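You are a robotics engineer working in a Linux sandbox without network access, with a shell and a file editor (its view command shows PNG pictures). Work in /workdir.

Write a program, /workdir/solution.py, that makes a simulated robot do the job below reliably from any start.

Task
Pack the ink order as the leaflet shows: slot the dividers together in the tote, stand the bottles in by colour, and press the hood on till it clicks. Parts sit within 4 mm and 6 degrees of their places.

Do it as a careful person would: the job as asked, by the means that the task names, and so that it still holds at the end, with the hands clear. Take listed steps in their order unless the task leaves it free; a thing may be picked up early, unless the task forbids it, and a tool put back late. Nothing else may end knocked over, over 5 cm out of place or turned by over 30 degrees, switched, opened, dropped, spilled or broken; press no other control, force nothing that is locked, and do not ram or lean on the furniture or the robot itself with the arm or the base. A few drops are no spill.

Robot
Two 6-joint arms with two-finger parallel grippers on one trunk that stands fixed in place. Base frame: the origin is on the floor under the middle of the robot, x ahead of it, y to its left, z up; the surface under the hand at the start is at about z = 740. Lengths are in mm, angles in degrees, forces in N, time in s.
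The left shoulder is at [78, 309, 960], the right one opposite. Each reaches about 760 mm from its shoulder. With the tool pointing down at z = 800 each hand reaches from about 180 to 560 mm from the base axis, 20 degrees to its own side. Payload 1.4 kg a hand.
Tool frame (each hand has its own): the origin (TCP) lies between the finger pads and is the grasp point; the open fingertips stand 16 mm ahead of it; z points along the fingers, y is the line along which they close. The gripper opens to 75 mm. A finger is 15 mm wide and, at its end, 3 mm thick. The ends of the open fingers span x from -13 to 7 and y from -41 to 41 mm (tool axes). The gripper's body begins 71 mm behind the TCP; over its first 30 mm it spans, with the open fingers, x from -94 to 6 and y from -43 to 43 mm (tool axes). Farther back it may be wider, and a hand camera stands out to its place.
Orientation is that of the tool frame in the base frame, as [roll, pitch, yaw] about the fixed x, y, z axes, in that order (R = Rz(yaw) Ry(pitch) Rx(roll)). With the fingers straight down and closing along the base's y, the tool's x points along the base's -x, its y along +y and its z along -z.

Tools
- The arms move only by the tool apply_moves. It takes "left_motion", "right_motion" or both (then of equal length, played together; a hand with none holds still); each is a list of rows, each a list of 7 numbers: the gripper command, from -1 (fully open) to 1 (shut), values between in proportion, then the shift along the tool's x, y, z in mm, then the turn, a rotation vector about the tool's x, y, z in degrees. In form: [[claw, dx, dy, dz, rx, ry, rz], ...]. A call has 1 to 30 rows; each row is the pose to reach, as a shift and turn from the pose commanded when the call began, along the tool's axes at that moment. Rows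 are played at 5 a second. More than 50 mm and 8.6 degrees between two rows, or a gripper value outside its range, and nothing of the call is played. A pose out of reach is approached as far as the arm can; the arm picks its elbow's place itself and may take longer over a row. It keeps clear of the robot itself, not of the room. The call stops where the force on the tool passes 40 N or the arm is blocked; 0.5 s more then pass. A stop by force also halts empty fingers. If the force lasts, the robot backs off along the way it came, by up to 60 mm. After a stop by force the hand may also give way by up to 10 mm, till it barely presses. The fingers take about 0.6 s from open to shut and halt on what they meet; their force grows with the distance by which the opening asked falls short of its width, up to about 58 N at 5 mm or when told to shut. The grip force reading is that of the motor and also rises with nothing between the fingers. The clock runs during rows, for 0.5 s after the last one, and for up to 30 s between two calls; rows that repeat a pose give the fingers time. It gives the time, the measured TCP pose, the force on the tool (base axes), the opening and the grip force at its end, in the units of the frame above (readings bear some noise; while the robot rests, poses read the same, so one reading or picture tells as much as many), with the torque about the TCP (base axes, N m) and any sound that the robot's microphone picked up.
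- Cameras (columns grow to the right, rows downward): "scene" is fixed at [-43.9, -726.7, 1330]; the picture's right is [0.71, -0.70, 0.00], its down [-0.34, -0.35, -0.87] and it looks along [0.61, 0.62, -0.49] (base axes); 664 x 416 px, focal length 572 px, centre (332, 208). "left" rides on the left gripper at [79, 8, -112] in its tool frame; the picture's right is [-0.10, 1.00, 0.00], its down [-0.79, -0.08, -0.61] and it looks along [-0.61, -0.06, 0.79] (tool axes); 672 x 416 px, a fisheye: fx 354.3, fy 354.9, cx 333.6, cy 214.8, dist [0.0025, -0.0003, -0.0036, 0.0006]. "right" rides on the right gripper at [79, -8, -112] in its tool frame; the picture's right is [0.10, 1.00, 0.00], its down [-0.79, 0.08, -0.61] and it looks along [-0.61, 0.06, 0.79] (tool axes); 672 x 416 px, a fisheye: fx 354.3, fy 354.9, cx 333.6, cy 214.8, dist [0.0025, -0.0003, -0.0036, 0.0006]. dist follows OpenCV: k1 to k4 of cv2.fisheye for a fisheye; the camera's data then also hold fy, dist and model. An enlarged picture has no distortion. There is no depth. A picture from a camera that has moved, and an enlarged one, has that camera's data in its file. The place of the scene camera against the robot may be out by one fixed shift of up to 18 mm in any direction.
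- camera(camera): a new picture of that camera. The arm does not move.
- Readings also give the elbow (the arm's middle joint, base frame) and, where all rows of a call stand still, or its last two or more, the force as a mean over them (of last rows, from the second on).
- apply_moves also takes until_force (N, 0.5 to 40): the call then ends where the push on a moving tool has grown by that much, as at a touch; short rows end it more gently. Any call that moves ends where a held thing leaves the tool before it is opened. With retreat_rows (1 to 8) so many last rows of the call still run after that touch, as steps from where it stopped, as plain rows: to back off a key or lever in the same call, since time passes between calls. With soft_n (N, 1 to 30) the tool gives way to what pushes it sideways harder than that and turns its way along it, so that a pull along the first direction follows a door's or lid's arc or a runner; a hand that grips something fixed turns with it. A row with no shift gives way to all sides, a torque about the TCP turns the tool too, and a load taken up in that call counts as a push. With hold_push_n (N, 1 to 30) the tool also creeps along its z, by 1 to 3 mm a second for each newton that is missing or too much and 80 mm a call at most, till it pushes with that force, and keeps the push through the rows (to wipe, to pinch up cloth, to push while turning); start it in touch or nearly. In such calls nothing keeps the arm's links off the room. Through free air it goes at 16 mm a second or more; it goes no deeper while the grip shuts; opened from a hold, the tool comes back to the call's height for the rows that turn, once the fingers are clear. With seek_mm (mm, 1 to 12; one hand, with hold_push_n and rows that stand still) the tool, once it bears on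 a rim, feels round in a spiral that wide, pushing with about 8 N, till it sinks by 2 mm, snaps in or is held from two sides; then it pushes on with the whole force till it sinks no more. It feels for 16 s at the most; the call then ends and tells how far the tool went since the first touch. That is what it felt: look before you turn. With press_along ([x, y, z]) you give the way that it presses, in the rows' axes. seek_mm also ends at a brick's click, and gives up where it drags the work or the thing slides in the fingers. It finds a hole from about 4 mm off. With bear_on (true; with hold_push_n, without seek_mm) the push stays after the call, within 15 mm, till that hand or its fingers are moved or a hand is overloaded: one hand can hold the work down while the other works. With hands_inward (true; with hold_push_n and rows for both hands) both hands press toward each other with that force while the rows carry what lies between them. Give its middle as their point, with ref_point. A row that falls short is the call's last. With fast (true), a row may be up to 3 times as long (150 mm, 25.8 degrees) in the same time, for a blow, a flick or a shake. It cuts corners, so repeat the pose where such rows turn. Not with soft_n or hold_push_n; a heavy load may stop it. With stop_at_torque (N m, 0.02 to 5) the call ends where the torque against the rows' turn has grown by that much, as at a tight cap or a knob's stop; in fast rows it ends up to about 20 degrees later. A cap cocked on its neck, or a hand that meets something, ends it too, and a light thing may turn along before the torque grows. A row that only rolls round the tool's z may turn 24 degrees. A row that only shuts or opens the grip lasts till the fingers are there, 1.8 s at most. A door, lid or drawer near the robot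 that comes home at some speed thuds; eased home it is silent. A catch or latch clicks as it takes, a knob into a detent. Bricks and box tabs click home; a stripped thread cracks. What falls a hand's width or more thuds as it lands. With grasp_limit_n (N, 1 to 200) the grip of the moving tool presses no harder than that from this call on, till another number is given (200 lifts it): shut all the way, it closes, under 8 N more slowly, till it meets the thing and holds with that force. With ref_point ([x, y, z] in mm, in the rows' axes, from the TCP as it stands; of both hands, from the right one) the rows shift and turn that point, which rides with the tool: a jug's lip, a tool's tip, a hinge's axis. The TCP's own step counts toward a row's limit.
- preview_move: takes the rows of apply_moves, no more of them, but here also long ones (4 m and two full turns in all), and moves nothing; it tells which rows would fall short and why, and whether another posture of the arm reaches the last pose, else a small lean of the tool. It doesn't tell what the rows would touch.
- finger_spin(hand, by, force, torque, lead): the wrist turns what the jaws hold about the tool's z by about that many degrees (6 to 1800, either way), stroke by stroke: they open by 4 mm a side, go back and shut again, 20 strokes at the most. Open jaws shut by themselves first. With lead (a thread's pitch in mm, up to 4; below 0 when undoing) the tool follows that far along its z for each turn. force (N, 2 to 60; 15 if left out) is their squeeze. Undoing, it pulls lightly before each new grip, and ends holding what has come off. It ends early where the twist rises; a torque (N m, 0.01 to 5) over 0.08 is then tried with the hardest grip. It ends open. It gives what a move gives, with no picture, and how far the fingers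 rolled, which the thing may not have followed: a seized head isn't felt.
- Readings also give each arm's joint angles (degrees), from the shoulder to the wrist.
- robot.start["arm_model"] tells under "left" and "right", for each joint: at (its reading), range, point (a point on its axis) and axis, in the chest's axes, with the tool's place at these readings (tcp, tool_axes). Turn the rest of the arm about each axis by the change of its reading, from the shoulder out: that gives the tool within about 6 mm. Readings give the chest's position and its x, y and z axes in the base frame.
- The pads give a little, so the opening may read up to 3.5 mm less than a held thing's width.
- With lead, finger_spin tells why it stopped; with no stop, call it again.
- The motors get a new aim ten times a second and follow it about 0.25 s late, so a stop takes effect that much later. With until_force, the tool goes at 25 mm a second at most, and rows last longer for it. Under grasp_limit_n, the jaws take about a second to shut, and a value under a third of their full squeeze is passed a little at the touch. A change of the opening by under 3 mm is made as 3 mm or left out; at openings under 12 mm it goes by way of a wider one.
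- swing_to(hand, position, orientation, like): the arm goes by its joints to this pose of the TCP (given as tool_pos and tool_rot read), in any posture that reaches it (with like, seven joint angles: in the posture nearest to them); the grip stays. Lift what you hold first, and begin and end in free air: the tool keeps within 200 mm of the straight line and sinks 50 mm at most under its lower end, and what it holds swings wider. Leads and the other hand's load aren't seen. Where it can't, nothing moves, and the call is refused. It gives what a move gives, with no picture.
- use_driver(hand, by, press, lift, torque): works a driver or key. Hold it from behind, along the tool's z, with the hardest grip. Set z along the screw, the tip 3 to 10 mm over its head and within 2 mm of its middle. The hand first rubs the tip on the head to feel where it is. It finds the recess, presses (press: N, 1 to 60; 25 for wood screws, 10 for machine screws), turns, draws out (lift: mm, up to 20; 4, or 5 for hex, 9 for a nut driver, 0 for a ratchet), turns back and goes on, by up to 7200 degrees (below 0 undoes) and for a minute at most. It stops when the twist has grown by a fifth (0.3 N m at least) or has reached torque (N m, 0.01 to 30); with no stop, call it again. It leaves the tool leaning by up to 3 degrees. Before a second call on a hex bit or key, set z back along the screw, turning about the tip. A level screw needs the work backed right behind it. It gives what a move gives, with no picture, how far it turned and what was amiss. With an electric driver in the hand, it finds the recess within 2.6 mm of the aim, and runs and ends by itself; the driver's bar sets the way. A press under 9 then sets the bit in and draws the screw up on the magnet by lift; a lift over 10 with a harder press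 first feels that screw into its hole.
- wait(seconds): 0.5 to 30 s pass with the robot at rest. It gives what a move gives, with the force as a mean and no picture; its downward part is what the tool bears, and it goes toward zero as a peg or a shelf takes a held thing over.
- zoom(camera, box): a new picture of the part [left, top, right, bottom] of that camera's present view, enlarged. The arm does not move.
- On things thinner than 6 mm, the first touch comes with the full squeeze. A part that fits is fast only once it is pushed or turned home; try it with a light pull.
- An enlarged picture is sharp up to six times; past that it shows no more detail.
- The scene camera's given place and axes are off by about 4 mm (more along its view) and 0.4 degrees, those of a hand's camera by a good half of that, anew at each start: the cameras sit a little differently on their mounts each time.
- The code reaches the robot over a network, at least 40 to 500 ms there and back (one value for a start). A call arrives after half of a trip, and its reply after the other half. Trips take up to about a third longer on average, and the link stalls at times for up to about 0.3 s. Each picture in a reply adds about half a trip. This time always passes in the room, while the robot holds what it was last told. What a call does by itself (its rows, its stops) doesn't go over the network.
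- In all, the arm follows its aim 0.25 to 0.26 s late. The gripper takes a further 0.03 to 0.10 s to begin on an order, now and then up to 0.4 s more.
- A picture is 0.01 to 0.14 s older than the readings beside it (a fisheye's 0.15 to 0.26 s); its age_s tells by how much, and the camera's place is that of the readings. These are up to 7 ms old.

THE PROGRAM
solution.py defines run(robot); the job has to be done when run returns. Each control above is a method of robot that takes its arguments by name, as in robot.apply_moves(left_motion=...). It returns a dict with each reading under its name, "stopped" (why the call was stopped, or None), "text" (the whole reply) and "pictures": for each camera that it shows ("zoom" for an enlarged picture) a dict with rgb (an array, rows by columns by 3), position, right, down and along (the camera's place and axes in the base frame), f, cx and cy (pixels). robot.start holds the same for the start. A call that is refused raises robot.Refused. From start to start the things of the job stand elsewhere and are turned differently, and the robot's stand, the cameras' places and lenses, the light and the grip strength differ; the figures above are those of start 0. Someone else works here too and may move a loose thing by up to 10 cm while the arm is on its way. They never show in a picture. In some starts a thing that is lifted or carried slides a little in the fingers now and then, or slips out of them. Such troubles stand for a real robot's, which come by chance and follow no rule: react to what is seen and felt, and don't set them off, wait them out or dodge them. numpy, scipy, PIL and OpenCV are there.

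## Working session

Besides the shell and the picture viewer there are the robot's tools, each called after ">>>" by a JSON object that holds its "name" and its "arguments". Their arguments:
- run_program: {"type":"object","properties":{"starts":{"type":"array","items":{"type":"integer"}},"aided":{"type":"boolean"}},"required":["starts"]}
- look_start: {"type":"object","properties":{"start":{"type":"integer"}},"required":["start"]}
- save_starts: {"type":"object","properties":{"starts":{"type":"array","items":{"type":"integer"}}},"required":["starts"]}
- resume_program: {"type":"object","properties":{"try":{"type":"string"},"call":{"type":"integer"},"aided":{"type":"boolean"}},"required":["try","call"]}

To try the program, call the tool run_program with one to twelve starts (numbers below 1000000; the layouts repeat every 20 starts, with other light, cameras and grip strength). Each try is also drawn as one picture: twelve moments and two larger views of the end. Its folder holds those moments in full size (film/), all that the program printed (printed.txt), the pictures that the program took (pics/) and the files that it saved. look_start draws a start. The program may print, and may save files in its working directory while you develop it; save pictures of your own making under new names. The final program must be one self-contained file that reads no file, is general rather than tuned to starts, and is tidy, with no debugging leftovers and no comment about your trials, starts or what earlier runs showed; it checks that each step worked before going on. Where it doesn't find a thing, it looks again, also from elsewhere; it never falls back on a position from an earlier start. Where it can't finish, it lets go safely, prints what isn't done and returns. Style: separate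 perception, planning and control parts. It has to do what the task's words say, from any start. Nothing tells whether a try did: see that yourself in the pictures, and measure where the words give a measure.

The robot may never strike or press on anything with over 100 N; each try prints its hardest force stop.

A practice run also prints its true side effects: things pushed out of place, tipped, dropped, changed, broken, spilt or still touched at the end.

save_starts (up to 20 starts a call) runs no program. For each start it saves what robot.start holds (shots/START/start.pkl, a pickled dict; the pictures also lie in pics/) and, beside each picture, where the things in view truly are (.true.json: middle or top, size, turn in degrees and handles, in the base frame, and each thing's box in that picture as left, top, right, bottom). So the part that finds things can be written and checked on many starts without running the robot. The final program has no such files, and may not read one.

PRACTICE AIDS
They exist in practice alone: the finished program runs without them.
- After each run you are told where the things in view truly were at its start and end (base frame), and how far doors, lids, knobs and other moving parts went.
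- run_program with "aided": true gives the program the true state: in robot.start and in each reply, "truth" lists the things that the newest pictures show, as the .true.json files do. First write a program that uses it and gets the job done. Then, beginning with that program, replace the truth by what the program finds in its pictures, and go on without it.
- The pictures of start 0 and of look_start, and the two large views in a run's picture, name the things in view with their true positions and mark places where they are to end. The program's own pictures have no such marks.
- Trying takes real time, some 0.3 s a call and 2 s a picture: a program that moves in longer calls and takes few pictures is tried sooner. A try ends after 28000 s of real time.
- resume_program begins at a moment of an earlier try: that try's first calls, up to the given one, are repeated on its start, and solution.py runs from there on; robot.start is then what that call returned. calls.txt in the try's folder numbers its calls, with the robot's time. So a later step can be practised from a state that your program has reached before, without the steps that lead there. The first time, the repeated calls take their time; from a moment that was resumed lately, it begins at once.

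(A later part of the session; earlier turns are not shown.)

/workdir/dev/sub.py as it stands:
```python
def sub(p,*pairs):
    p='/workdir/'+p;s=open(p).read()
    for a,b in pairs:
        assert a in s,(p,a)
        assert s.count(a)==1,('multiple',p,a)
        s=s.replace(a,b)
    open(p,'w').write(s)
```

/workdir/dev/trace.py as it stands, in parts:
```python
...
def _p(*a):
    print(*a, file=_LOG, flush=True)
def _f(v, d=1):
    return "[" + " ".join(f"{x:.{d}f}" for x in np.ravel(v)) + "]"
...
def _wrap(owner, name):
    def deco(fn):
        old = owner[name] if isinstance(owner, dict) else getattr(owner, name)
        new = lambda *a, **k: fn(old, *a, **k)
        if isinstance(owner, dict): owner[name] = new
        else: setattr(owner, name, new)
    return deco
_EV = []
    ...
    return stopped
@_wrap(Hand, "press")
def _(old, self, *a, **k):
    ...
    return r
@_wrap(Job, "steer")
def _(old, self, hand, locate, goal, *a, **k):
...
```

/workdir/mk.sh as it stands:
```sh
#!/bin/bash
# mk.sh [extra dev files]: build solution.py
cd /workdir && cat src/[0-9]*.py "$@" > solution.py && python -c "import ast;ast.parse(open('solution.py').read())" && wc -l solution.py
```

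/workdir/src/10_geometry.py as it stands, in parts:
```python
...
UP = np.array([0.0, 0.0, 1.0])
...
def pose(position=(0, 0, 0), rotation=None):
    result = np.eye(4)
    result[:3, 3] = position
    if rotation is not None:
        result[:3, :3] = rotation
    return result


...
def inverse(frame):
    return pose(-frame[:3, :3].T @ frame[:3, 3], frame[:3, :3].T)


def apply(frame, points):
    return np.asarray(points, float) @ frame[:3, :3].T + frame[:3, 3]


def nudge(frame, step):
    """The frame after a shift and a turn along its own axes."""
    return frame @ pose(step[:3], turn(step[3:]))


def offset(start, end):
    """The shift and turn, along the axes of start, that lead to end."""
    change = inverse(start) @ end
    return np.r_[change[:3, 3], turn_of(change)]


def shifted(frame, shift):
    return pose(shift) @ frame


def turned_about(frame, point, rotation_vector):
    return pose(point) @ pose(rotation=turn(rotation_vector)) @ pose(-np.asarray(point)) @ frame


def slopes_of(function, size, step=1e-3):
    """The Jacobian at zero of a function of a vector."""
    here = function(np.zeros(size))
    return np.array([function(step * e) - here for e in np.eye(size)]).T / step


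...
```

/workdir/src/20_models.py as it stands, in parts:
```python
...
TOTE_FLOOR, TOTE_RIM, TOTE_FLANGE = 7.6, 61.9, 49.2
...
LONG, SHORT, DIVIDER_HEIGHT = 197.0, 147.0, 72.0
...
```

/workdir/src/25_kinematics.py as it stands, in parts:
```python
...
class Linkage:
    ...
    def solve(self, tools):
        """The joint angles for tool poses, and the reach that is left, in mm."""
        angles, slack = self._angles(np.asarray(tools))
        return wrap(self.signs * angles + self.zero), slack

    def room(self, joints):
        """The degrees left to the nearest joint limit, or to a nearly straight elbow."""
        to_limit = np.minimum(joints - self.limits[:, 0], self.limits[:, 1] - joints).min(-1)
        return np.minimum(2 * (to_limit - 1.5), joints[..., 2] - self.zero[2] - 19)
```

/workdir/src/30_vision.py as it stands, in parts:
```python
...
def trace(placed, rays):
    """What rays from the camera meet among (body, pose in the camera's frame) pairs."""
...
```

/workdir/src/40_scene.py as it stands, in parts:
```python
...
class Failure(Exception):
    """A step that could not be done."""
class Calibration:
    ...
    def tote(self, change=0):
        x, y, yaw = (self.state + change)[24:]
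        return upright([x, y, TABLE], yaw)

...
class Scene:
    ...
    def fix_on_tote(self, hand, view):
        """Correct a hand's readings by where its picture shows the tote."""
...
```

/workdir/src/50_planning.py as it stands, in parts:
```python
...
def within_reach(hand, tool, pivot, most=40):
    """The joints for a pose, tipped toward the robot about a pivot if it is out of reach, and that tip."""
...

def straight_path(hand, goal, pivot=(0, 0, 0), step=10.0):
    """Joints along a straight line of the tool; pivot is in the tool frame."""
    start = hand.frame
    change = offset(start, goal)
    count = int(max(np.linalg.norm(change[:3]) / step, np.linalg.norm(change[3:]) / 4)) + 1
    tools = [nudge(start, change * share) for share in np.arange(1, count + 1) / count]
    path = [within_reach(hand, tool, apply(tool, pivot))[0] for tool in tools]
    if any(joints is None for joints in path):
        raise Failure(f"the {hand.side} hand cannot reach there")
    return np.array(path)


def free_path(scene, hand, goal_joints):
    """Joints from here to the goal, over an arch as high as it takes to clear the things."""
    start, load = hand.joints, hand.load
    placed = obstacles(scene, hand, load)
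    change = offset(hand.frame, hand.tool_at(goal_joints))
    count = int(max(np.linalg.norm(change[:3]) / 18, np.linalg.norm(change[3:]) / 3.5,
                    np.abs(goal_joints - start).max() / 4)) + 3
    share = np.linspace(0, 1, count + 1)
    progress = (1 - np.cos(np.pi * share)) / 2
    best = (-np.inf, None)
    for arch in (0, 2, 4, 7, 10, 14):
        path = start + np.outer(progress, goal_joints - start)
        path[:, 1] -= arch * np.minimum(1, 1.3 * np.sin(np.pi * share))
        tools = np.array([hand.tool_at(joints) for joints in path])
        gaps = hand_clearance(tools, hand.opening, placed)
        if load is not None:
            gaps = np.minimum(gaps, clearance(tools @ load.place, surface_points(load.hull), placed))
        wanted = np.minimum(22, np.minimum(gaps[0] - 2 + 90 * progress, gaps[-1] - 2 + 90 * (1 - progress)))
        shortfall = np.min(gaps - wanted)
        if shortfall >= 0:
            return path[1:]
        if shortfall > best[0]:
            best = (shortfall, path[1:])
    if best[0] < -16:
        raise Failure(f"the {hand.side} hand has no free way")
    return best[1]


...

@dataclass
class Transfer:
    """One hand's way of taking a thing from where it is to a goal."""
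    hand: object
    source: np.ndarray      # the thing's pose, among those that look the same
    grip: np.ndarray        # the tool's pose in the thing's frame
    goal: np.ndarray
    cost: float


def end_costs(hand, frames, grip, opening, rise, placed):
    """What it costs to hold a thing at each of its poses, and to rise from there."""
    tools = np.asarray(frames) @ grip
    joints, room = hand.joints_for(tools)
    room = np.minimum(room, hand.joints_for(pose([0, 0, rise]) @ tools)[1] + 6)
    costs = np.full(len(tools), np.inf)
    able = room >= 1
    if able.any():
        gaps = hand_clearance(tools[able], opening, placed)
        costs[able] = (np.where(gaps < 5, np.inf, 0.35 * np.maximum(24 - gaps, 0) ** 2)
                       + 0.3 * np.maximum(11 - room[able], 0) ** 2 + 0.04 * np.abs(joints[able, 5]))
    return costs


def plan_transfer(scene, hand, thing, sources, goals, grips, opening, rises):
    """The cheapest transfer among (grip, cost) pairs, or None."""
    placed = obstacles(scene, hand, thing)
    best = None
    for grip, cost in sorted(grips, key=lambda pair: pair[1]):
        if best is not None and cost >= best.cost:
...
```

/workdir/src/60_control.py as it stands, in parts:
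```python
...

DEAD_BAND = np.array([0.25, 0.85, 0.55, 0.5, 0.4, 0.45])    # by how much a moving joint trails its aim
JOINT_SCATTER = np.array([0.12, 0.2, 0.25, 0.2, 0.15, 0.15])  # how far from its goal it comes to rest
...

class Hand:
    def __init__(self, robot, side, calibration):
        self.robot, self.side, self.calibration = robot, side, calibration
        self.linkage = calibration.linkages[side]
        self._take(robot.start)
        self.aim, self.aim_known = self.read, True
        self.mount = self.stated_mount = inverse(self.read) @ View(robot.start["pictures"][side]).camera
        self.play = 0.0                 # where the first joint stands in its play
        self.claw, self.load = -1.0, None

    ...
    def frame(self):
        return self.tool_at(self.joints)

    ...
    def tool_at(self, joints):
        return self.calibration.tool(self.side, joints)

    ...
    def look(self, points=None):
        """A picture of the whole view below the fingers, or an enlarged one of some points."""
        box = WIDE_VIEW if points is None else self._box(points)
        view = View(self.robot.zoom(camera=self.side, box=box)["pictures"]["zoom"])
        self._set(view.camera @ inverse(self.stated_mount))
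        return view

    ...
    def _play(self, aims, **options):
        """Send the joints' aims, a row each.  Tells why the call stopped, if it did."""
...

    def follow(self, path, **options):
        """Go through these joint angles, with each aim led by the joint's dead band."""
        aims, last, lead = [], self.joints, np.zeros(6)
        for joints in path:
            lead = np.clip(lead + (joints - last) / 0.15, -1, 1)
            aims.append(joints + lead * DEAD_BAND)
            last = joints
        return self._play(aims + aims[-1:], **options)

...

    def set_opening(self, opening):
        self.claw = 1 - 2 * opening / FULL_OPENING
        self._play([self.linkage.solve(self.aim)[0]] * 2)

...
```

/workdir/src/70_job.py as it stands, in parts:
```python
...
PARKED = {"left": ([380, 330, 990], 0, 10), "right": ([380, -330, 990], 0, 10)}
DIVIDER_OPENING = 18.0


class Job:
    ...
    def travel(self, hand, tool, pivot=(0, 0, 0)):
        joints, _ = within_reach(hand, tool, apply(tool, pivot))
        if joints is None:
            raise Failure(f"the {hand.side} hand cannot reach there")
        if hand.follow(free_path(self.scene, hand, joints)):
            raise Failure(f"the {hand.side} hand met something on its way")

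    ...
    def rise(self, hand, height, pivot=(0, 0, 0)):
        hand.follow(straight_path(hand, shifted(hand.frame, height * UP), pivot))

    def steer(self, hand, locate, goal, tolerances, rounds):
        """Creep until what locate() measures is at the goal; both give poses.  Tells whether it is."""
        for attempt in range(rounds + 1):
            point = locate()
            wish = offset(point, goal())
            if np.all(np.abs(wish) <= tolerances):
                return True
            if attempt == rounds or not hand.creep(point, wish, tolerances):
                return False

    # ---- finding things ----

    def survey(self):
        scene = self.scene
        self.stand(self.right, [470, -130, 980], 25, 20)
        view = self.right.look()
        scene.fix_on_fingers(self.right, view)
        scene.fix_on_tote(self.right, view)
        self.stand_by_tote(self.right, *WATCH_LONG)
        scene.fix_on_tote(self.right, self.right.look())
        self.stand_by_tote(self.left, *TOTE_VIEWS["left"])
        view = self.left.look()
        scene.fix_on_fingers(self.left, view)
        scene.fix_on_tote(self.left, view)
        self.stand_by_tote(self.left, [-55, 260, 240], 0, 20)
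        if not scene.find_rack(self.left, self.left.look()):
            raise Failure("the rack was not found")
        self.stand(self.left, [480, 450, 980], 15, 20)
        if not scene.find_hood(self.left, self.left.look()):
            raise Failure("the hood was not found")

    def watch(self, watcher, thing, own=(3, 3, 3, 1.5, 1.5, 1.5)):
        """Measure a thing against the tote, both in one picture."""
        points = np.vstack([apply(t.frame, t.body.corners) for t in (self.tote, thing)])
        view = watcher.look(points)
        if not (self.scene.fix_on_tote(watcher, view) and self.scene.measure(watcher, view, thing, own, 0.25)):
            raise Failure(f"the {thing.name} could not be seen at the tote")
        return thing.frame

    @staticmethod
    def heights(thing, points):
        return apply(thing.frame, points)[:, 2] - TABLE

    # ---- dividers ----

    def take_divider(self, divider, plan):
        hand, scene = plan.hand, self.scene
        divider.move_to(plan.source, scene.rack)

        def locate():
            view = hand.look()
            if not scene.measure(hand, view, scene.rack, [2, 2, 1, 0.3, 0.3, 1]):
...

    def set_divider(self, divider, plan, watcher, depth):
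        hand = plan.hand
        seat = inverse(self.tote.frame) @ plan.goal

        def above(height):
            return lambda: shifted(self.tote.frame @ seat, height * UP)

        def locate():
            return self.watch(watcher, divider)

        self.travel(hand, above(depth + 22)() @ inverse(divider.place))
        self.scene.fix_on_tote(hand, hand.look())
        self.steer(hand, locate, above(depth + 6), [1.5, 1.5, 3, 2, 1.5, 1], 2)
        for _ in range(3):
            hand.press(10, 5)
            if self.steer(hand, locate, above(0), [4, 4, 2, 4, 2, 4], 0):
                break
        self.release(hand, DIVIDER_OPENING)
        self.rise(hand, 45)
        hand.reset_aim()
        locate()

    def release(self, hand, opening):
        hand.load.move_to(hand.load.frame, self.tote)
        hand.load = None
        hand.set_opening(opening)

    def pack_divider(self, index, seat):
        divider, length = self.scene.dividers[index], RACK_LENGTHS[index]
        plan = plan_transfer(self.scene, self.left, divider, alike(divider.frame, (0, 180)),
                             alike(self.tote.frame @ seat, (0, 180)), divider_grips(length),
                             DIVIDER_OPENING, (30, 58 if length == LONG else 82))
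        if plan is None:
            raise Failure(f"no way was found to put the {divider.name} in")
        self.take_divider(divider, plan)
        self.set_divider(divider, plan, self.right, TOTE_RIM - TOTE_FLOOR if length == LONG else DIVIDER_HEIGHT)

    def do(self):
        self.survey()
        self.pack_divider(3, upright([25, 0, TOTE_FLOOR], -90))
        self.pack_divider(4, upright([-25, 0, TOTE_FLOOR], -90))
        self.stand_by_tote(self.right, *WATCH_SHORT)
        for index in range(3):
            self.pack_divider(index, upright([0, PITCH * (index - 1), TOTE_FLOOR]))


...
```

View /workdir/tmp/a.png

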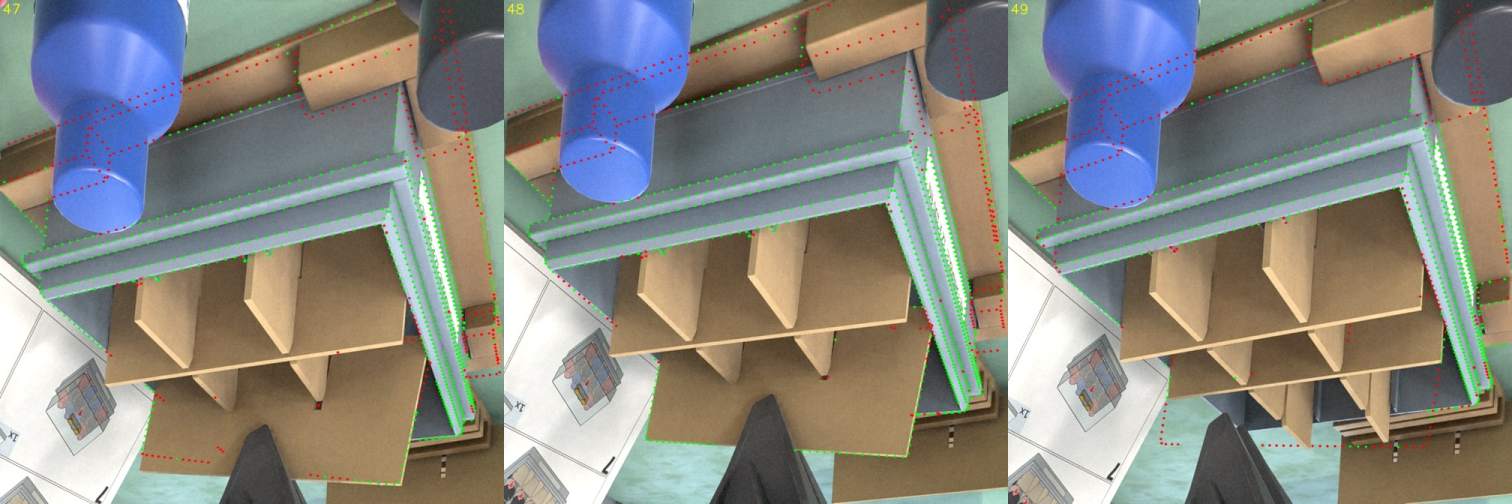

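```bash
cd /workdir && python - <<'E'
import sys;sys.path.insert(0,'dev')
from sub import sub
s=open('src/60_control.py').read()
a=s.index('DEAD_BAND =');b=s.index('class Hand:')
s=s[:a]+'''JOINT_SCATTER = np.array([0.12, 0.3, 0.5, 0.2, 0.12, 0.15])     # of the places where the joints stop
SWIVEL_PLAY = 0.3
SHOULDER = np.eye(6)[1]
WIDE_VIEW = [70, 0, 600, 60]


class Trail:
    """Learns how far each joint stops from its aim: a sag, and a dead band against its motion."""

    def __init__(self):
        self.state = np.c_[np.zeros(6), [0.25, 0.85, 0.45, 0.5, 0.42, 0.45]]
        self.doubt = np.array([np.diag([0.1, 0.1]) ** 2] * 6)

    def lead(self, directions):
        return self.state[:, 0] + directions * self.state[:, 1]

    def unsettle(self, by):
        self.doubt[:, 0, 0] += np.square(by)

    def learn(self, lag, directions):
        self.unsettle(0.04)
        for joint in np.flatnonzero(directions):
            slope, doubt = np.array([1, directions[joint]]), self.doubt[joint]
            gain = doubt @ slope / (slope @ doubt @ slope + JOINT_SCATTER[joint] ** 2)
            self.state[joint] += gain * np.clip(lag[joint] - slope @ self.state[joint], -1, 1)
            doubt -= np.outer(gain, slope @ doubt)


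'''+s[b:]
a=s.index('    def follow');b=s.index('    def set_opening')
s=s[:a]+'''    def _learn(self, directions):
        if self.aim_known:
            self.trail.learn(self.linkage.solve(self.aim)[0] - self.joints, directions)

    def follow(self, path, touching=False):
        """Go through these joint angles, with each aim led by the joint's dead band."""
        aims, last, directions = [], self.joints, np.zeros(6)
        for joints in path:
            directions = np.clip(directions + (joints - last) / 0.15, -1, 1)
            aims.append(joints + self.trail.lead(directions))
            last = joints
        stopped = self._play(aims + aims[-1:])
        if not touching:
            self._learn(np.trunc(directions))
        return stopped

    def step(self, change, touching=False):
        """Turn some joints a little, and leave the others stuck where they are."""
        before, directions = self.joints, np.sign(change)
        start = before + self.trail.lead(directions)
        start[0] += (directions[0] * SWIVEL_PLAY / 2 - self.play) * abs(directions[0])
        count = int(np.abs(change).max() / 0.8) + 1
        self._play([start + change * min(k, count) / count for k in range(1, count + 2)])
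        if not touching:
            self._learn(directions * (directions * (self.joints - before) > 0.2))

    def creep(self, miss, touching=False):
        """Make miss(joints), a vector of errors in units of their tolerances, smaller.

        Every joint that moves adds some error, so only those move that are worth it.
        Tells whether any did.
        """
        now, slopes = miss(self.joints), slopes_of(lambda change: miss(self.joints + change), 6)
        scatter = np.sum(slopes ** 2, 0) * JOINT_SCATTER ** 2
        best = (np.inf, np.zeros(6))
        for chosen in itertools.product((0, 1), repeat=6):
            used = slopes * chosen
            change = -np.linalg.solve(used.T @ used + 0.01 * np.eye(6), used.T @ now)
            cost = np.sum((used @ change + now) ** 2) + scatter @ chosen + 0.01 * change @ change
            if cost < best[0] and self.linkage.room(self.joints + change) > -3:
                best = (cost, change)
        if best[1].any():
            self.step(best[1], touching)
        return best[1].any()

    def lowered(self, joints, rider, height):
        """The joints after the shoulder alone has brought a frame that rides on the tool to a height."""
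        here, there = ((self.tool_at(joints + angle * SHOULDER) @ rider)[2, 3] for angle in (0, 1))
        return joints + SHOULDER * (height - here) / (there - here)

'''+s[b:]
open('src/60_control.py','w').write(s)
sub('src/60_control.py',('        self.play = 0.0 ','        self.trail = Trail()\n        self.play = 0.0 '))
s=open('src/70_job.py').read()
a=s.index('    def steer');b=s.index('    # ---- finding')
s=s[:a]+'''    def steer(self, hand, locate, goal, tolerances, rounds):
        """Creep until what locate() measures is at goal(); both give poses.  Tells whether it is."""
        for attempt in range(rounds + 1):
            point = locate()
            rider, target = inverse(hand.frame) @ point, goal()

            def miss(joints):
                return offset(target, hand.tool_at(joints) @ rider) / tolerances

            if np.abs(miss(hand.joints)).max() <= 1:
                return True
            if attempt == rounds or not hand.creep(miss):
                return False

    def enter(self, hand, locate, gate):
        """Lower the load through a gate.  Tells whether it went in.

        Only the shoulder moves on the way in, so the place where the load will cross the
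        gate's level is known beforehand; the other joints set that place while it hovers.
        """
        load, patience, pushes = hand.load, 0, 0
        while pushes < 4:
            rider, target = load.place @ pose(gate.key), self.tote.frame @ gate.goal @ pose(gate.key)
            level = target[2, 3]

            def miss(joints):
                errors = offset(target, hand.tool_at(hand.lowered(joints, rider, level)) @ rider)
                errors[2] = (hand.tool_at(joints) @ rider)[2, 3] - level - HOVER
                return errors / gate.tolerances

            height = (hand.frame @ rider)[2, 3] - level
            errors = np.abs(np.delete(miss(hand.joints), 2))
            if height < -gate.depth / 2:
                return True
            if height < 2 and patience < 6:
                hand.step(hand.lowered(hand.joints, rider, level + HOVER) - hand.joints, touching=True)
            elif (errors.max() <= 1 + 0.1 * patience and height < 3 * HOVER or patience >= 6
                  or not hand.creep(miss, gate.touching)):
                hand.step(hand.lowered(hand.joints, rider, level - gate.depth) - hand.joints, touching=True)
                patience, pushes = -1, pushes + 1
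            patience += 1
            locate()
        return (load.frame @ pose(gate.key))[2, 3] - level < -gate.depth / 2

    def insert(self, hand, locate, gates):
        """Pass the load through its gates, beginning anew where one is missed."""
        start = shifted(self.tote.frame @ gates[0].goal, 3 * HOVER * UP)
        self.travel(hand, start @ inverse(hand.load.place))
        self.scene.fix_on_tote(hand, hand.look())
        for _ in range(3):
            locate()
            if all(self.enter(hand, locate, gate) for gate in gates):
                return
            hand.follow(straight_path(hand, start @ inverse(hand.load.place)), touching=True)
        raise Failure(f"the {hand.load.name} did not go in")

    def sink(self, hand, locate, seat, level_at):
        """Take the load down to its seat, upright from a height over it on.  Tells whether it is there."""
        for overshoot in (4, 8, 12):
            goal = self.tote.frame @ seat
            height = min(level_at, hand.load.frame[2, 3] - goal[2, 3])
            tools = [shifted(goal, h * UP) @ inverse(hand.load.place) for h in (height, -overshoot)]
            hand.follow(straight_path(hand, *tools, step=4.0), touching=True)
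            if self.seated(locate(), seat):
                return True
        return False

    def seated(self, frame, seat):
        errors = offset(self.tote.frame @ seat, frame)
        return np.abs(errors[:2]).max() < 3.5 and errors[2] < 2 and np.abs(errors[3:5]).max() < 3

'''+s[b:]
a=s.index('    def set_divider');b=s.index('    def release')
s=s[:a]+'''    def set_divider(self, divider, plan, watcher, length):
        hand, seat = plan.hand, inverse(self.tote.frame) @ plan.goal

        def locate():
            return self.watch(watcher, divider)

        self.insert(hand, locate, divider_gates(seat, length))
        self.sink(hand, locate, seat, TOTE_RIM - TOTE_FLOOR - 20)
        self.release(hand, DIVIDER_OPENING)
        self.rise(hand, 45)
        locate()

'''+s[b:]
a=s.index('    @staticmethod\n    def heights');b=s.index('    # ---- dividers')
s=s[:a]+s[b:]
open('src/70_job.py','w').write(s)
sub('src/70_job.py',
('self.set_divider(divider, plan, self.right, TOTE_RIM - TOTE_FLOOR if length == LONG else DIVIDER_HEIGHT)','self.set_divider(divider, plan, self.right, length)'),
('PITCH * (index - 1)','PITCH * (1 - index)'),
('straight_path(hand, shifted(hand.frame, height * UP), pivot)','straight_path(hand, shifted(hand.frame, height * UP), pivot=pivot)'),
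('DIVIDER_OPENING = 18.0','DIVIDER_OPENING = 18.0\nHOVER = 6.0'))
s=open('src/50_planning.py').read()
a=s.index('def straight_path');b=s.index('def free_path')
s=s[:a]+'''def straight_path(hand, *goals, pivot=(0, 0, 0), step=10.0):
    """Joints along straight lines of the tool; pivot is in the tool frame."""
    tools = []
    for start, goal in zip((hand.frame, *goals), goals):
        change = offset(start, goal)
        count = int(max(np.linalg.norm(change[:3]), 3 * np.linalg.norm(change[3:])) / step) + 1
        tools += [nudge(start, change * share) for share in np.arange(1, count + 1) / count]
    path = [within_reach(hand, tool, apply(tool, pivot))[0] for tool in tools]
    if any(joints is None for joints in path):
        raise Failure(f"the {hand.side} hand cannot reach there")
    return np.array(path)


'''+s[b:]
s+='''

@dataclass
class Gate:
    """A level that a point of a thing has to pass at the right place on its way in."""
    key: np.ndarray         # that point, in the thing's frame
    goal: np.ndarray        # the thing's pose as it passes, in the tote's frame
    tolerances: list        # of its shift and turn about the point; the third is for the hovering height
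    depth: float = 7.0      # how far it is lowered beyond
    touching: bool = False  # whether the thing is already led by an earlier gate


def divider_gates(seat, length):
    """A divider goes in tipped: its rear corner first, which then finds the wall, and then its front one."""
    rear, front = np.array([-length / 2, 0, 0]), np.array([length / 2, 0, 0])
    tip = 4.0 if length == LONG else 5.0

    def passing(key, ahead, level):
        return seat @ turned_about(pose([ahead, 0, level - TOTE_FLOOR]), key + [ahead, 0, level - TOTE_FLOOR],
                                   [0, -tip, 0])

    if length == LONG:
        return [Gate(rear, passing(rear, 2.5, TOTE_RIM), [2, 1.5, 3, 2.5, 1.3, 0.9]),
                Gate(front, passing(front, -1.5, TOTE_RIM), [1.8, 2, 3, 3, 1.3, 1.5], touching=True)]
    middle = np.zeros(3)
    return [Gate(middle, passing(middle, 4, TOTE_FLOOR + DIVIDER_HEIGHT), [3, 1.5, 3, 2.5, 1.5, 2]),
            Gate(rear, passing(rear, 2.5, TOTE_RIM), [2, 5, 3, 4, 1.3, 4], touching=True),
            Gate(front, passing(front, -1.5, TOTE_RIM), [1.8, 5, 3, 4, 1.3, 4], touching=True)]
'''
open('src/50_planning.py','w').write(s)
s=open('dev/trace.py').read()
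a=s.index('@_wrap(Hand, "press")');b=s.index('@_wrap(Job, "steer")')
s=s[:a]+'''@_wrap(Hand, "step")
def _(old, self, change, *a, **k):
    before = self.joints; r = old(self, change, *a, **k)
    _EV.append(("step", self.side, change, self.joints - before, a, k, self.joints[2] - self.linkage.zero[2], self.load and self.load.name))
    _p(f"   step want{_f(change, 2)} got{_f(self.joints - before, 2)}")
    return r
@_wrap(Job, "enter")
def _(old, self, hand, locate, gate):
    def show():
        t = self.tote.frame @ gate.goal @ pose(gate.key); rider = hand.load.place @ pose(gate.key)
        e = offset(t, hand.tool_at(hand.lowered(hand.joints, rider, t[2, 3])) @ rider); e[2] = (hand.frame @ rider)[2, 3] - t[2, 3]
        _p(f"  gate{_f(gate.key, 0)} land{_f(e)}")
    def loc():
        r = locate(); show(); return r
    show(); r = old(self, hand, loc, gate); _p("  enter", r)
    return r
@_wrap(Job, "seated")
def _(old, self, frame, seat):
    r = old(self, frame, seat); _p("  seated", r, _f(offset(self.tote.frame @ seat, frame))); return r
'''+s[b:]
open('dev/trace.py','w').write(s)
E
./mk.sh dev/trace.py
```

```text
1543 solution.py
```

>>> {"name": "run_program", "arguments": {"starts": [1,2,14]}}

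```text
start 1: the program ran to its end; ended at 370 s after 342 calls; force stops 0; side effects: ink cross2 is still touched; picture: runs/014_start1/film.png
truly, at the start (base frame, mm): short divider middle [526.0, 156.0, 782.0], turned 7.0 degrees; short divider middle [522.0, 194.0, 782.0], turned 7.0 degrees; short divider middle [517.0, 232.0, 782.0], turned 7.0 degrees; long divider middle [512.0, 269.0, 782.0], turned 7.0 degrees; long divider middle [507.0, 307.0, 782.0], turned 7.0 degrees; red ink bottle middle [511.0, -264.0, 791.0], turned -87.0 degrees; blue ink bottle middle [328.0, -131.0, 791.0], turned -31.0 degrees; blue ink bottle middle [435.0, -421.0, 791.0], turned -42.0 degrees; red ink bottle middle [613.0, -183.0, 791.0], turned -4.0 degrees; black ink bottle middle [421.0, -195.0, 791.0], turned -31.0 degrees; black ink bottle middle [515.0, -343.0, 791.0], turned 25.0 degrees; black ink bottle middle [380.0, -303.0, 791.0], turned 77.0 degrees; black ink bottle middle [594.0, -266.0, 791.0], turned 82.0 degrees; red ink bottle middle [512.0, -438.0, 791.0], turned 112.0 degrees; blue ink bottle middle [666.0, -398.0, 791.0], turned 96.0 degrees; blue ink bottle middle [521.0, -197.0, 791.0], turned 145.0 degrees
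truly, at the end (base frame, mm): short divider middle [534.0, 41.0, 784.0], turned 1.0 degrees; short divider middle [534.0, -9.0, 784.0], turned 0.0 degrees; short divider middle [530.0, -60.0, 866.0], turned 0.0 degrees; long divider middle [559.0, -8.0, 784.0], turned -90.0 degrees; long divider middle [509.0, -9.0, 784.0], turned -90.0 degrees; red ink bottle middle [511.0, -264.0, 791.0], turned -87.0 degrees; blue ink bottle middle [328.0, -131.0, 791.0], turned -31.0 degrees; blue ink bottle middle [435.0, -421.0, 791.0], turned -42.0 degrees; red ink bottle middle [613.0, -183.0, 791.0], turned -4.0 degrees; black ink bottle middle [421.0, -195.0, 791.0], turned -31.0 degrees; black ink bottle middle [515.0, -343.0, 791.0], turned 25.0 degrees; black ink bottle middle [380.0, -303.0, 791.0], turned 77.0 degrees; black ink bottle middle [594.0, -266.0, 791.0], turned 82.0 degrees; red ink bottle middle [512.0, -438.0, 791.0], turned 112.0 degrees; blue ink bottle middle [666.0, -398.0, 791.0], turned 96.0 degrees; blue ink bottle middle [521.0, -197.0, 791.0], turned 145.0 degrees
Not finished: the short divider did not go in
calls 344 t 369.9 cpu 51

start 2: the program ran to its end; ended at 525 s after 374 calls; force stops 0; side effects: none; picture: runs/014_start2/film.png
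truly, at the start (base frame, mm): short divider middle [525.0, 161.0, 782.0], turned -2.0 degrees; short divider middle [526.0, 199.0, 782.0], turned -2.0 degrees; short divider middle [527.0, 237.0, 782.0], turned -2.0 degrees; long divider middle [528.0, 275.0, 782.0], turned -2.0 degrees; long divider middle [529.0, 313.0, 782.0], turned -2.0 degrees; red ink bottle middle [515.0, -264.0, 791.0], turned -90.0 degrees; blue ink bottle middle [335.0, -121.0, 791.0], turned -94.0 degrees; blue ink bottle middle [341.0, -345.0, 791.0], turned -48.0 degrees; red ink bottle middle [594.0, -191.0, 791.0], turned -17.0 degrees; black ink bottle middle [344.0, -187.0, 791.0], turned -13.0 degrees; black ink bottle middle [385.0, -263.0, 791.0], turned 24.0 degrees; black ink bottle middle [420.0, -379.0, 791.0], turned 40.0 degrees; black ink bottle middle [598.0, -260.0, 791.0], turned 83.0 degrees; red ink bottle middle [495.0, -414.0, 791.0], turned 110.0 degrees; blue ink bottle middle [691.0, -286.0, 791.0], turned 92.0 degrees; blue ink bottle middle [508.0, -200.0, 791.0], turned 111.0 degrees
truly, at the end (base frame, mm): short divider middle [536.0, 40.0, 784.0], turned 0.0 degrees; short divider middle [536.0, -10.0, 784.0], turned 0.0 degrees; short divider middle [537.0, -60.0, 784.0], turned 0.0 degrees; long divider middle [561.0, -10.0, 784.0], turned -90.0 degrees; long divider middle [511.0, -10.0, 784.0], turned -90.0 degrees; red ink bottle middle [515.0, -264.0, 791.0], turned -90.0 degrees; blue ink bottle middle [335.0, -121.0, 791.0], turned -94.0 degrees; blue ink bottle middle [341.0, -345.0, 791.0], turned -48.0 degrees; red ink bottle middle [594.0, -191.0, 791.0], turned -17.0 degrees; black ink bottle middle [344.0, -187.0, 791.0], turned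 -13.0 degrees; black ink bottle middle [385.0, -263.0, 791.0], turned 24.0 degrees; black ink bottle middle [420.0, -379.0, 791.0], turned 40.0 degrees; black ink bottle middle [598.0, -260.0, 791.0], turned 83.0 degrees; red ink bottle middle [495.0, -414.0, 791.0], turned 110.0 degrees; blue ink bottle middle [691.0, -286.0, 791.0], turned 92.0 degrees; blue ink bottle middle [508.0, -200.0, 791.0], turned 111.0 degrees
calls 376 t 524.1 cpu 58

start 14: the program ran to its end; ended at 272 s after 225 calls; force stops 0; side effects: none; picture: runs/014_start14/film.png
truly, at the start (base frame, mm): short divider middle [469.0, 214.0, 782.0], turned 4.0 degrees; short divider middle [466.0, 252.0, 782.0], turned 4.0 degrees; short divider middle [463.0, 290.0, 782.0], turned 4.0 degrees; long divider middle [461.0, 328.0, 782.0], turned 4.0 degrees; long divider middle [458.0, 366.0, 782.0], turned 4.0 degrees; red ink bottle middle [500.0, -212.0, 791.0], turned -92.0 degrees; blue ink bottle middle [382.0, -143.0, 791.0], turned -44.0 degrees; blue ink bottle middle [346.0, -314.0, 791.0], turned -11.0 degrees; red ink bottle middle [589.0, -140.0, 791.0], turned -24.0 degrees; black ink bottle middle [370.0, -219.0, 791.0], turned 7.0 degrees; black ink bottle middle [519.0, -282.0, 791.0], turned 23.0 degrees; black ink bottle middle [424.0, -305.0, 791.0], turned 45.0 degrees; black ink bottle middle [590.0, -214.0, 791.0], turned 71.0 degrees; red ink bottle middle [522.0, -381.0, 791.0], turned 95.0 degrees; blue ink bottle middle [706.0, -340.0, 791.0], turned 130.0 degrees; blue ink bottle middle [477.0, -136.0, 791.0], turned 148.0 degrees
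truly, at the end (base frame, mm): short divider middle [534.0, 88.0, 784.0], turned 1.0 degrees; short divider middle [534.0, 38.0, 784.0], turned 1.0 degrees; short divider middle [533.0, -12.0, 784.0], turned 0.0 degrees; long divider middle [559.0, 38.0, 784.0], turned -90.0 degrees; long divider middle [509.0, 38.0, 784.0], turned -90.0 degrees; red ink bottle middle [500.0, -212.0, 791.0], turned -92.0 degrees; blue ink bottle middle [382.0, -143.0, 791.0], turned -44.0 degrees; blue ink bottle middle [346.0, -314.0, 791.0], turned -11.0 degrees; red ink bottle middle [589.0, -140.0, 791.0], turned -24.0 degrees; black ink bottle middle [370.0, -219.0, 791.0], turned 7.0 degrees; black ink bottle middle [519.0, -282.0, 791.0], turned 23.0 degrees; black ink bottle middle [424.0, -305.0, 791.0], turned 45.0 degrees; black ink bottle middle [590.0, -214.0, 791.0], turned 71.0 degrees; red ink bottle middle [522.0, -381.0, 791.0], turned 95.0 degrees; blue ink bottle middle [706.0, -340.0, 791.0], turned 130.0 degrees; blue ink bottle middle [477.0, -136.0, 791.0], turned 148.0 degrees
calls 227 t 271.6 cpu 37
```

```bash
cd /workdir; ls; wc -l src/*; cat mk.sh; ls runs | tail -20
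```

```text
dev
mk.sh
pics
runs
shots
solution.py
src
start0
tmp
  196 src/10_geometry.py
  147 src/20_models.py
   63 src/25_kinematics.py
  270 src/30_vision.py
  203 src/40_scene.py
  180 src/50_planning.py
  175 src/60_control.py
  205 src/70_job.py
 1439 total
#!/bin/bash
# mk.sh [extra dev files]: build solution.py
cd /workdir && cat src/[0-9]*.py "$@" > solution.py && python -c "import ast;ast.parse(open('solution.py').read())" && wc -l solution.py
008_start16
008_start17
008_start18
008_start19
009_start17
009_start2
009_start9
010_start2
010_start9
011_start2
012_start1
012_start14
012_start2
012_start5
013_start1
013_start14
013_start2
014_start1
014_start14
014_start2
```

```bash
cd /workdir; cat src/70_job.py
```

```text
# =============================================================================
# The job.
# =============================================================================

# Places to look from: position beside the tote's foot, heading, lean.
TOTE_VIEWS = {"left": ([-65, 115, 240], -20, 20), "right": ([-65, -115, 240], 25, 20)}
WATCH_LONG = ([-160, -130, 200], 35, 45)
WATCH_SHORT = ([-70, -225, 235], 60, 50)
PARKED = {"left": ([380, 330, 990], 0, 10), "right": ([380, -330, 990], 0, 10)}
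DIVIDER_OPENING = 18.0
HOVER = 6.0


class Job:
    def __init__(self, robot):
        calibration = Calibration({side: Linkage(robot.start, side) for side in PARKED})
        self.left, self.right = (Hand(robot, side, calibration) for side in PARKED)
        self.scene = Scene(calibration, {"left": self.left, "right": self.right})
        self.tote = self.scene.tote

    # ---- moving about ----

    def travel(self, hand, tool, pivot=(0, 0, 0)):
        joints, _ = within_reach(hand, tool, apply(tool, pivot))
        if joints is None:
            raise Failure(f"the {hand.side} hand cannot reach there")
        if hand.follow(free_path(self.scene, hand, joints)):
            raise Failure(f"the {hand.side} hand met something on its way")

    def stand(self, hand, position, heading, lean):
        self.travel(hand, pose(position, tool_rotation(heading, lean)))

    def stand_by_tote(self, hand, beside, heading, lean):
        self.stand(hand, self.tote.frame[:3, 3] + beside, heading, lean)

    def rise(self, hand, height, pivot=(0, 0, 0)):
        hand.follow(straight_path(hand, shifted(hand.frame, height * UP), pivot=pivot))

    def steer(self, hand, locate, goal, tolerances, rounds):
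        """Creep until what locate() measures is at goal(); both give poses.  Tells whether it is."""
        for attempt in range(rounds + 1):
            point = locate()
            rider, target = inverse(hand.frame) @ point, goal()

            def miss(joints):
                return offset(target, hand.tool_at(joints) @ rider) / tolerances

            if np.abs(miss(hand.joints)).max() <= 1:
                return True
            if attempt == rounds or not hand.creep(miss):
                return False

    def enter(self, hand, locate, gate):
        """Lower the load through a gate.  Tells whether it went in.

        Only the shoulder moves on the way in, so the place where the load will cross the
        gate's level is known beforehand; the other joints set that place while it hovers.
        """
        load, patience, pushes = hand.load, 0, 0
        while pushes < 4:
            rider, target = load.place @ pose(gate.key), self.tote.frame @ gate.goal @ pose(gate.key)
            level = target[2, 3]

            def miss(joints):
                errors = offset(target, hand.tool_at(hand.lowered(joints, rider, level)) @ rider)
                errors[2] = (hand.tool_at(joints) @ rider)[2, 3] - level - HOVER
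                return errors / gate.tolerances

            height = (hand.frame @ rider)[2, 3] - level
            errors = np.abs(np.delete(miss(hand.joints), 2))
            if height < -gate.depth / 2:
                return True
            if height < 2 and patience < 6:
                hand.step(hand.lowered(hand.joints, rider, level + HOVER) - hand.joints, touching=True)
            elif (errors.max() <= 1 + 0.1 * patience and height < 3 * HOVER or patience >= 6
                  or not hand.creep(miss, gate.touching)):
                hand.step(hand.lowered(hand.joints, rider, level - gate.depth) - hand.joints, touching=True)
                patience, pushes = -1, pushes + 1
            patience += 1
            locate()
        return (load.frame @ pose(gate.key))[2, 3] - level < -gate.depth / 2

    def insert(self, hand, locate, gates):
        """Pass the load through its gates, beginning anew where one is missed."""
        start = shifted(self.tote.frame @ gates[0].goal, 3 * HOVER * UP)
        self.travel(hand, start @ inverse(hand.load.place))
        self.scene.fix_on_tote(hand, hand.look())
        for _ in range(3):
            locate()
            if all(self.enter(hand, locate, gate) for gate in gates):
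                return
            hand.follow(straight_path(hand, start @ inverse(hand.load.place)), touching=True)
        raise Failure(f"the {hand.load.name} did not go in")

    def sink(self, hand, locate, seat, level_at):
        """Take the load down to its seat, upright from a height over it on.  Tells whether it is there."""
        for overshoot in (4, 8, 12):
            goal = self.tote.frame @ seat
            height = min(level_at, hand.load.frame[2, 3] - goal[2, 3])
            tools = [shifted(goal, h * UP) @ inverse(hand.load.place) for h in (height, -overshoot)]
            hand.follow(straight_path(hand, *tools, step=4.0), touching=True)
            if self.seated(locate(), seat):
                return True
        return False

    def seated(self, frame, seat):
        errors = offset(self.tote.frame @ seat, frame)
        return np.abs(errors[:2]).max() < 3.5 and errors[2] < 2 and np.abs(errors[3:5]).max() < 3

    # ---- finding things ----

    def survey(self):
        scene = self.scene
        self.stand(self.right, [470, -130, 980], 25, 20)
        view = self.right.look()
        scene.fix_on_fingers(self.right, view)
        scene.fix_on_tote(self.right, view)
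        self.stand_by_tote(self.right, *WATCH_LONG)
        scene.fix_on_tote(self.right, self.right.look())
        self.stand_by_tote(self.left, *TOTE_VIEWS["left"])
        view = self.left.look()
        scene.fix_on_fingers(self.left, view)
        scene.fix_on_tote(self.left, view)
        self.stand_by_tote(self.left, [-55, 260, 240], 0, 20)
        if not scene.find_rack(self.left, self.left.look()):
            raise Failure("the rack was not found")
        self.stand(self.left, [480, 450, 980], 15, 20)
        if not scene.find_hood(self.left, self.left.look()):
            raise Failure("the hood was not found")

    def watch(self, watcher, thing, own=(3, 3, 3, 1.5, 1.5, 1.5)):
        """Measure a thing against the tote, both in one picture."""
        points = np.vstack([apply(t.frame, t.body.corners) for t in (self.tote, thing)])
        view = watcher.look(points)
        if not (self.scene.fix_on_tote(watcher, view) and self.scene.measure(watcher, view, thing, own, 0.25)):
            raise Failure(f"the {thing.name} could not be seen at the tote")
        return thing.frame

    # ---- dividers ----

    def take_divider(self, divider, plan):
        hand, scene = plan.hand, self.scene
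        divider.move_to(plan.source, scene.rack)

        def locate():
            view = hand.look()
            if not scene.measure(hand, view, scene.rack, [2, 2, 1, 0.3, 0.3, 1]):
                raise Failure("the rack was not found")
            return hand.frame

        def above(height):
            return lambda: shifted(divider.frame @ plan.grip, height * UP)

        hand.claw = 1 - 2 * DIVIDER_OPENING / FULL_OPENING
        self.travel(hand, above(55)())
        self.steer(hand, locate, above(34), [4, 2, 4, 2, 2, 2], 3)
        self.steer(hand, locate, above(0), [2.5, 1.5, 2.5, 1.2, 1.5, 1.2], 3)
        hand.set_opening(0)
        divider.move_to(divider.frame, hand)
        hand.load = divider
        self.rise(hand, 35)

    def set_divider(self, divider, plan, watcher, length):
        hand, seat = plan.hand, inverse(self.tote.frame) @ plan.goal

        def locate():
            return self.watch(watcher, divider)

        self.insert(hand, locate, divider_gates(seat, length))
        self.sink(hand, locate, seat, TOTE_RIM - TOTE_FLOOR - 20)
        self.release(hand, DIVIDER_OPENING)
        self.rise(hand, 45)
        locate()

    def release(self, hand, opening):
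        hand.load.move_to(hand.load.frame, self.tote)
        hand.load = None
        hand.set_opening(opening)

    def pack_divider(self, index, seat):
        divider, length = self.scene.dividers[index], RACK_LENGTHS[index]
        plan = plan_transfer(self.scene, self.left, divider, alike(divider.frame, (0, 180)),
                             alike(self.tote.frame @ seat, (0, 180)), divider_grips(length),
                             DIVIDER_OPENING, (30, 58 if length == LONG else 82))
        if plan is None:
            raise Failure(f"no way was found to put the {divider.name} in")
        self.take_divider(divider, plan)
        self.set_divider(divider, plan, self.right, length)

    def do(self):
        self.survey()
        self.pack_divider(3, upright([25, 0, TOTE_FLOOR], -90))
        self.pack_divider(4, upright([-25, 0, TOTE_FLOOR], -90))
        self.stand_by_tote(self.right, *WATCH_SHORT)
        for index in range(3):
            self.pack_divider(index, upright([0, PITCH * (1 - index), TOTE_FLOOR]))


def run(robot):
    try:
        Job(robot).do()
    except Failure as failure:
        print("Not finished:", failure)
```

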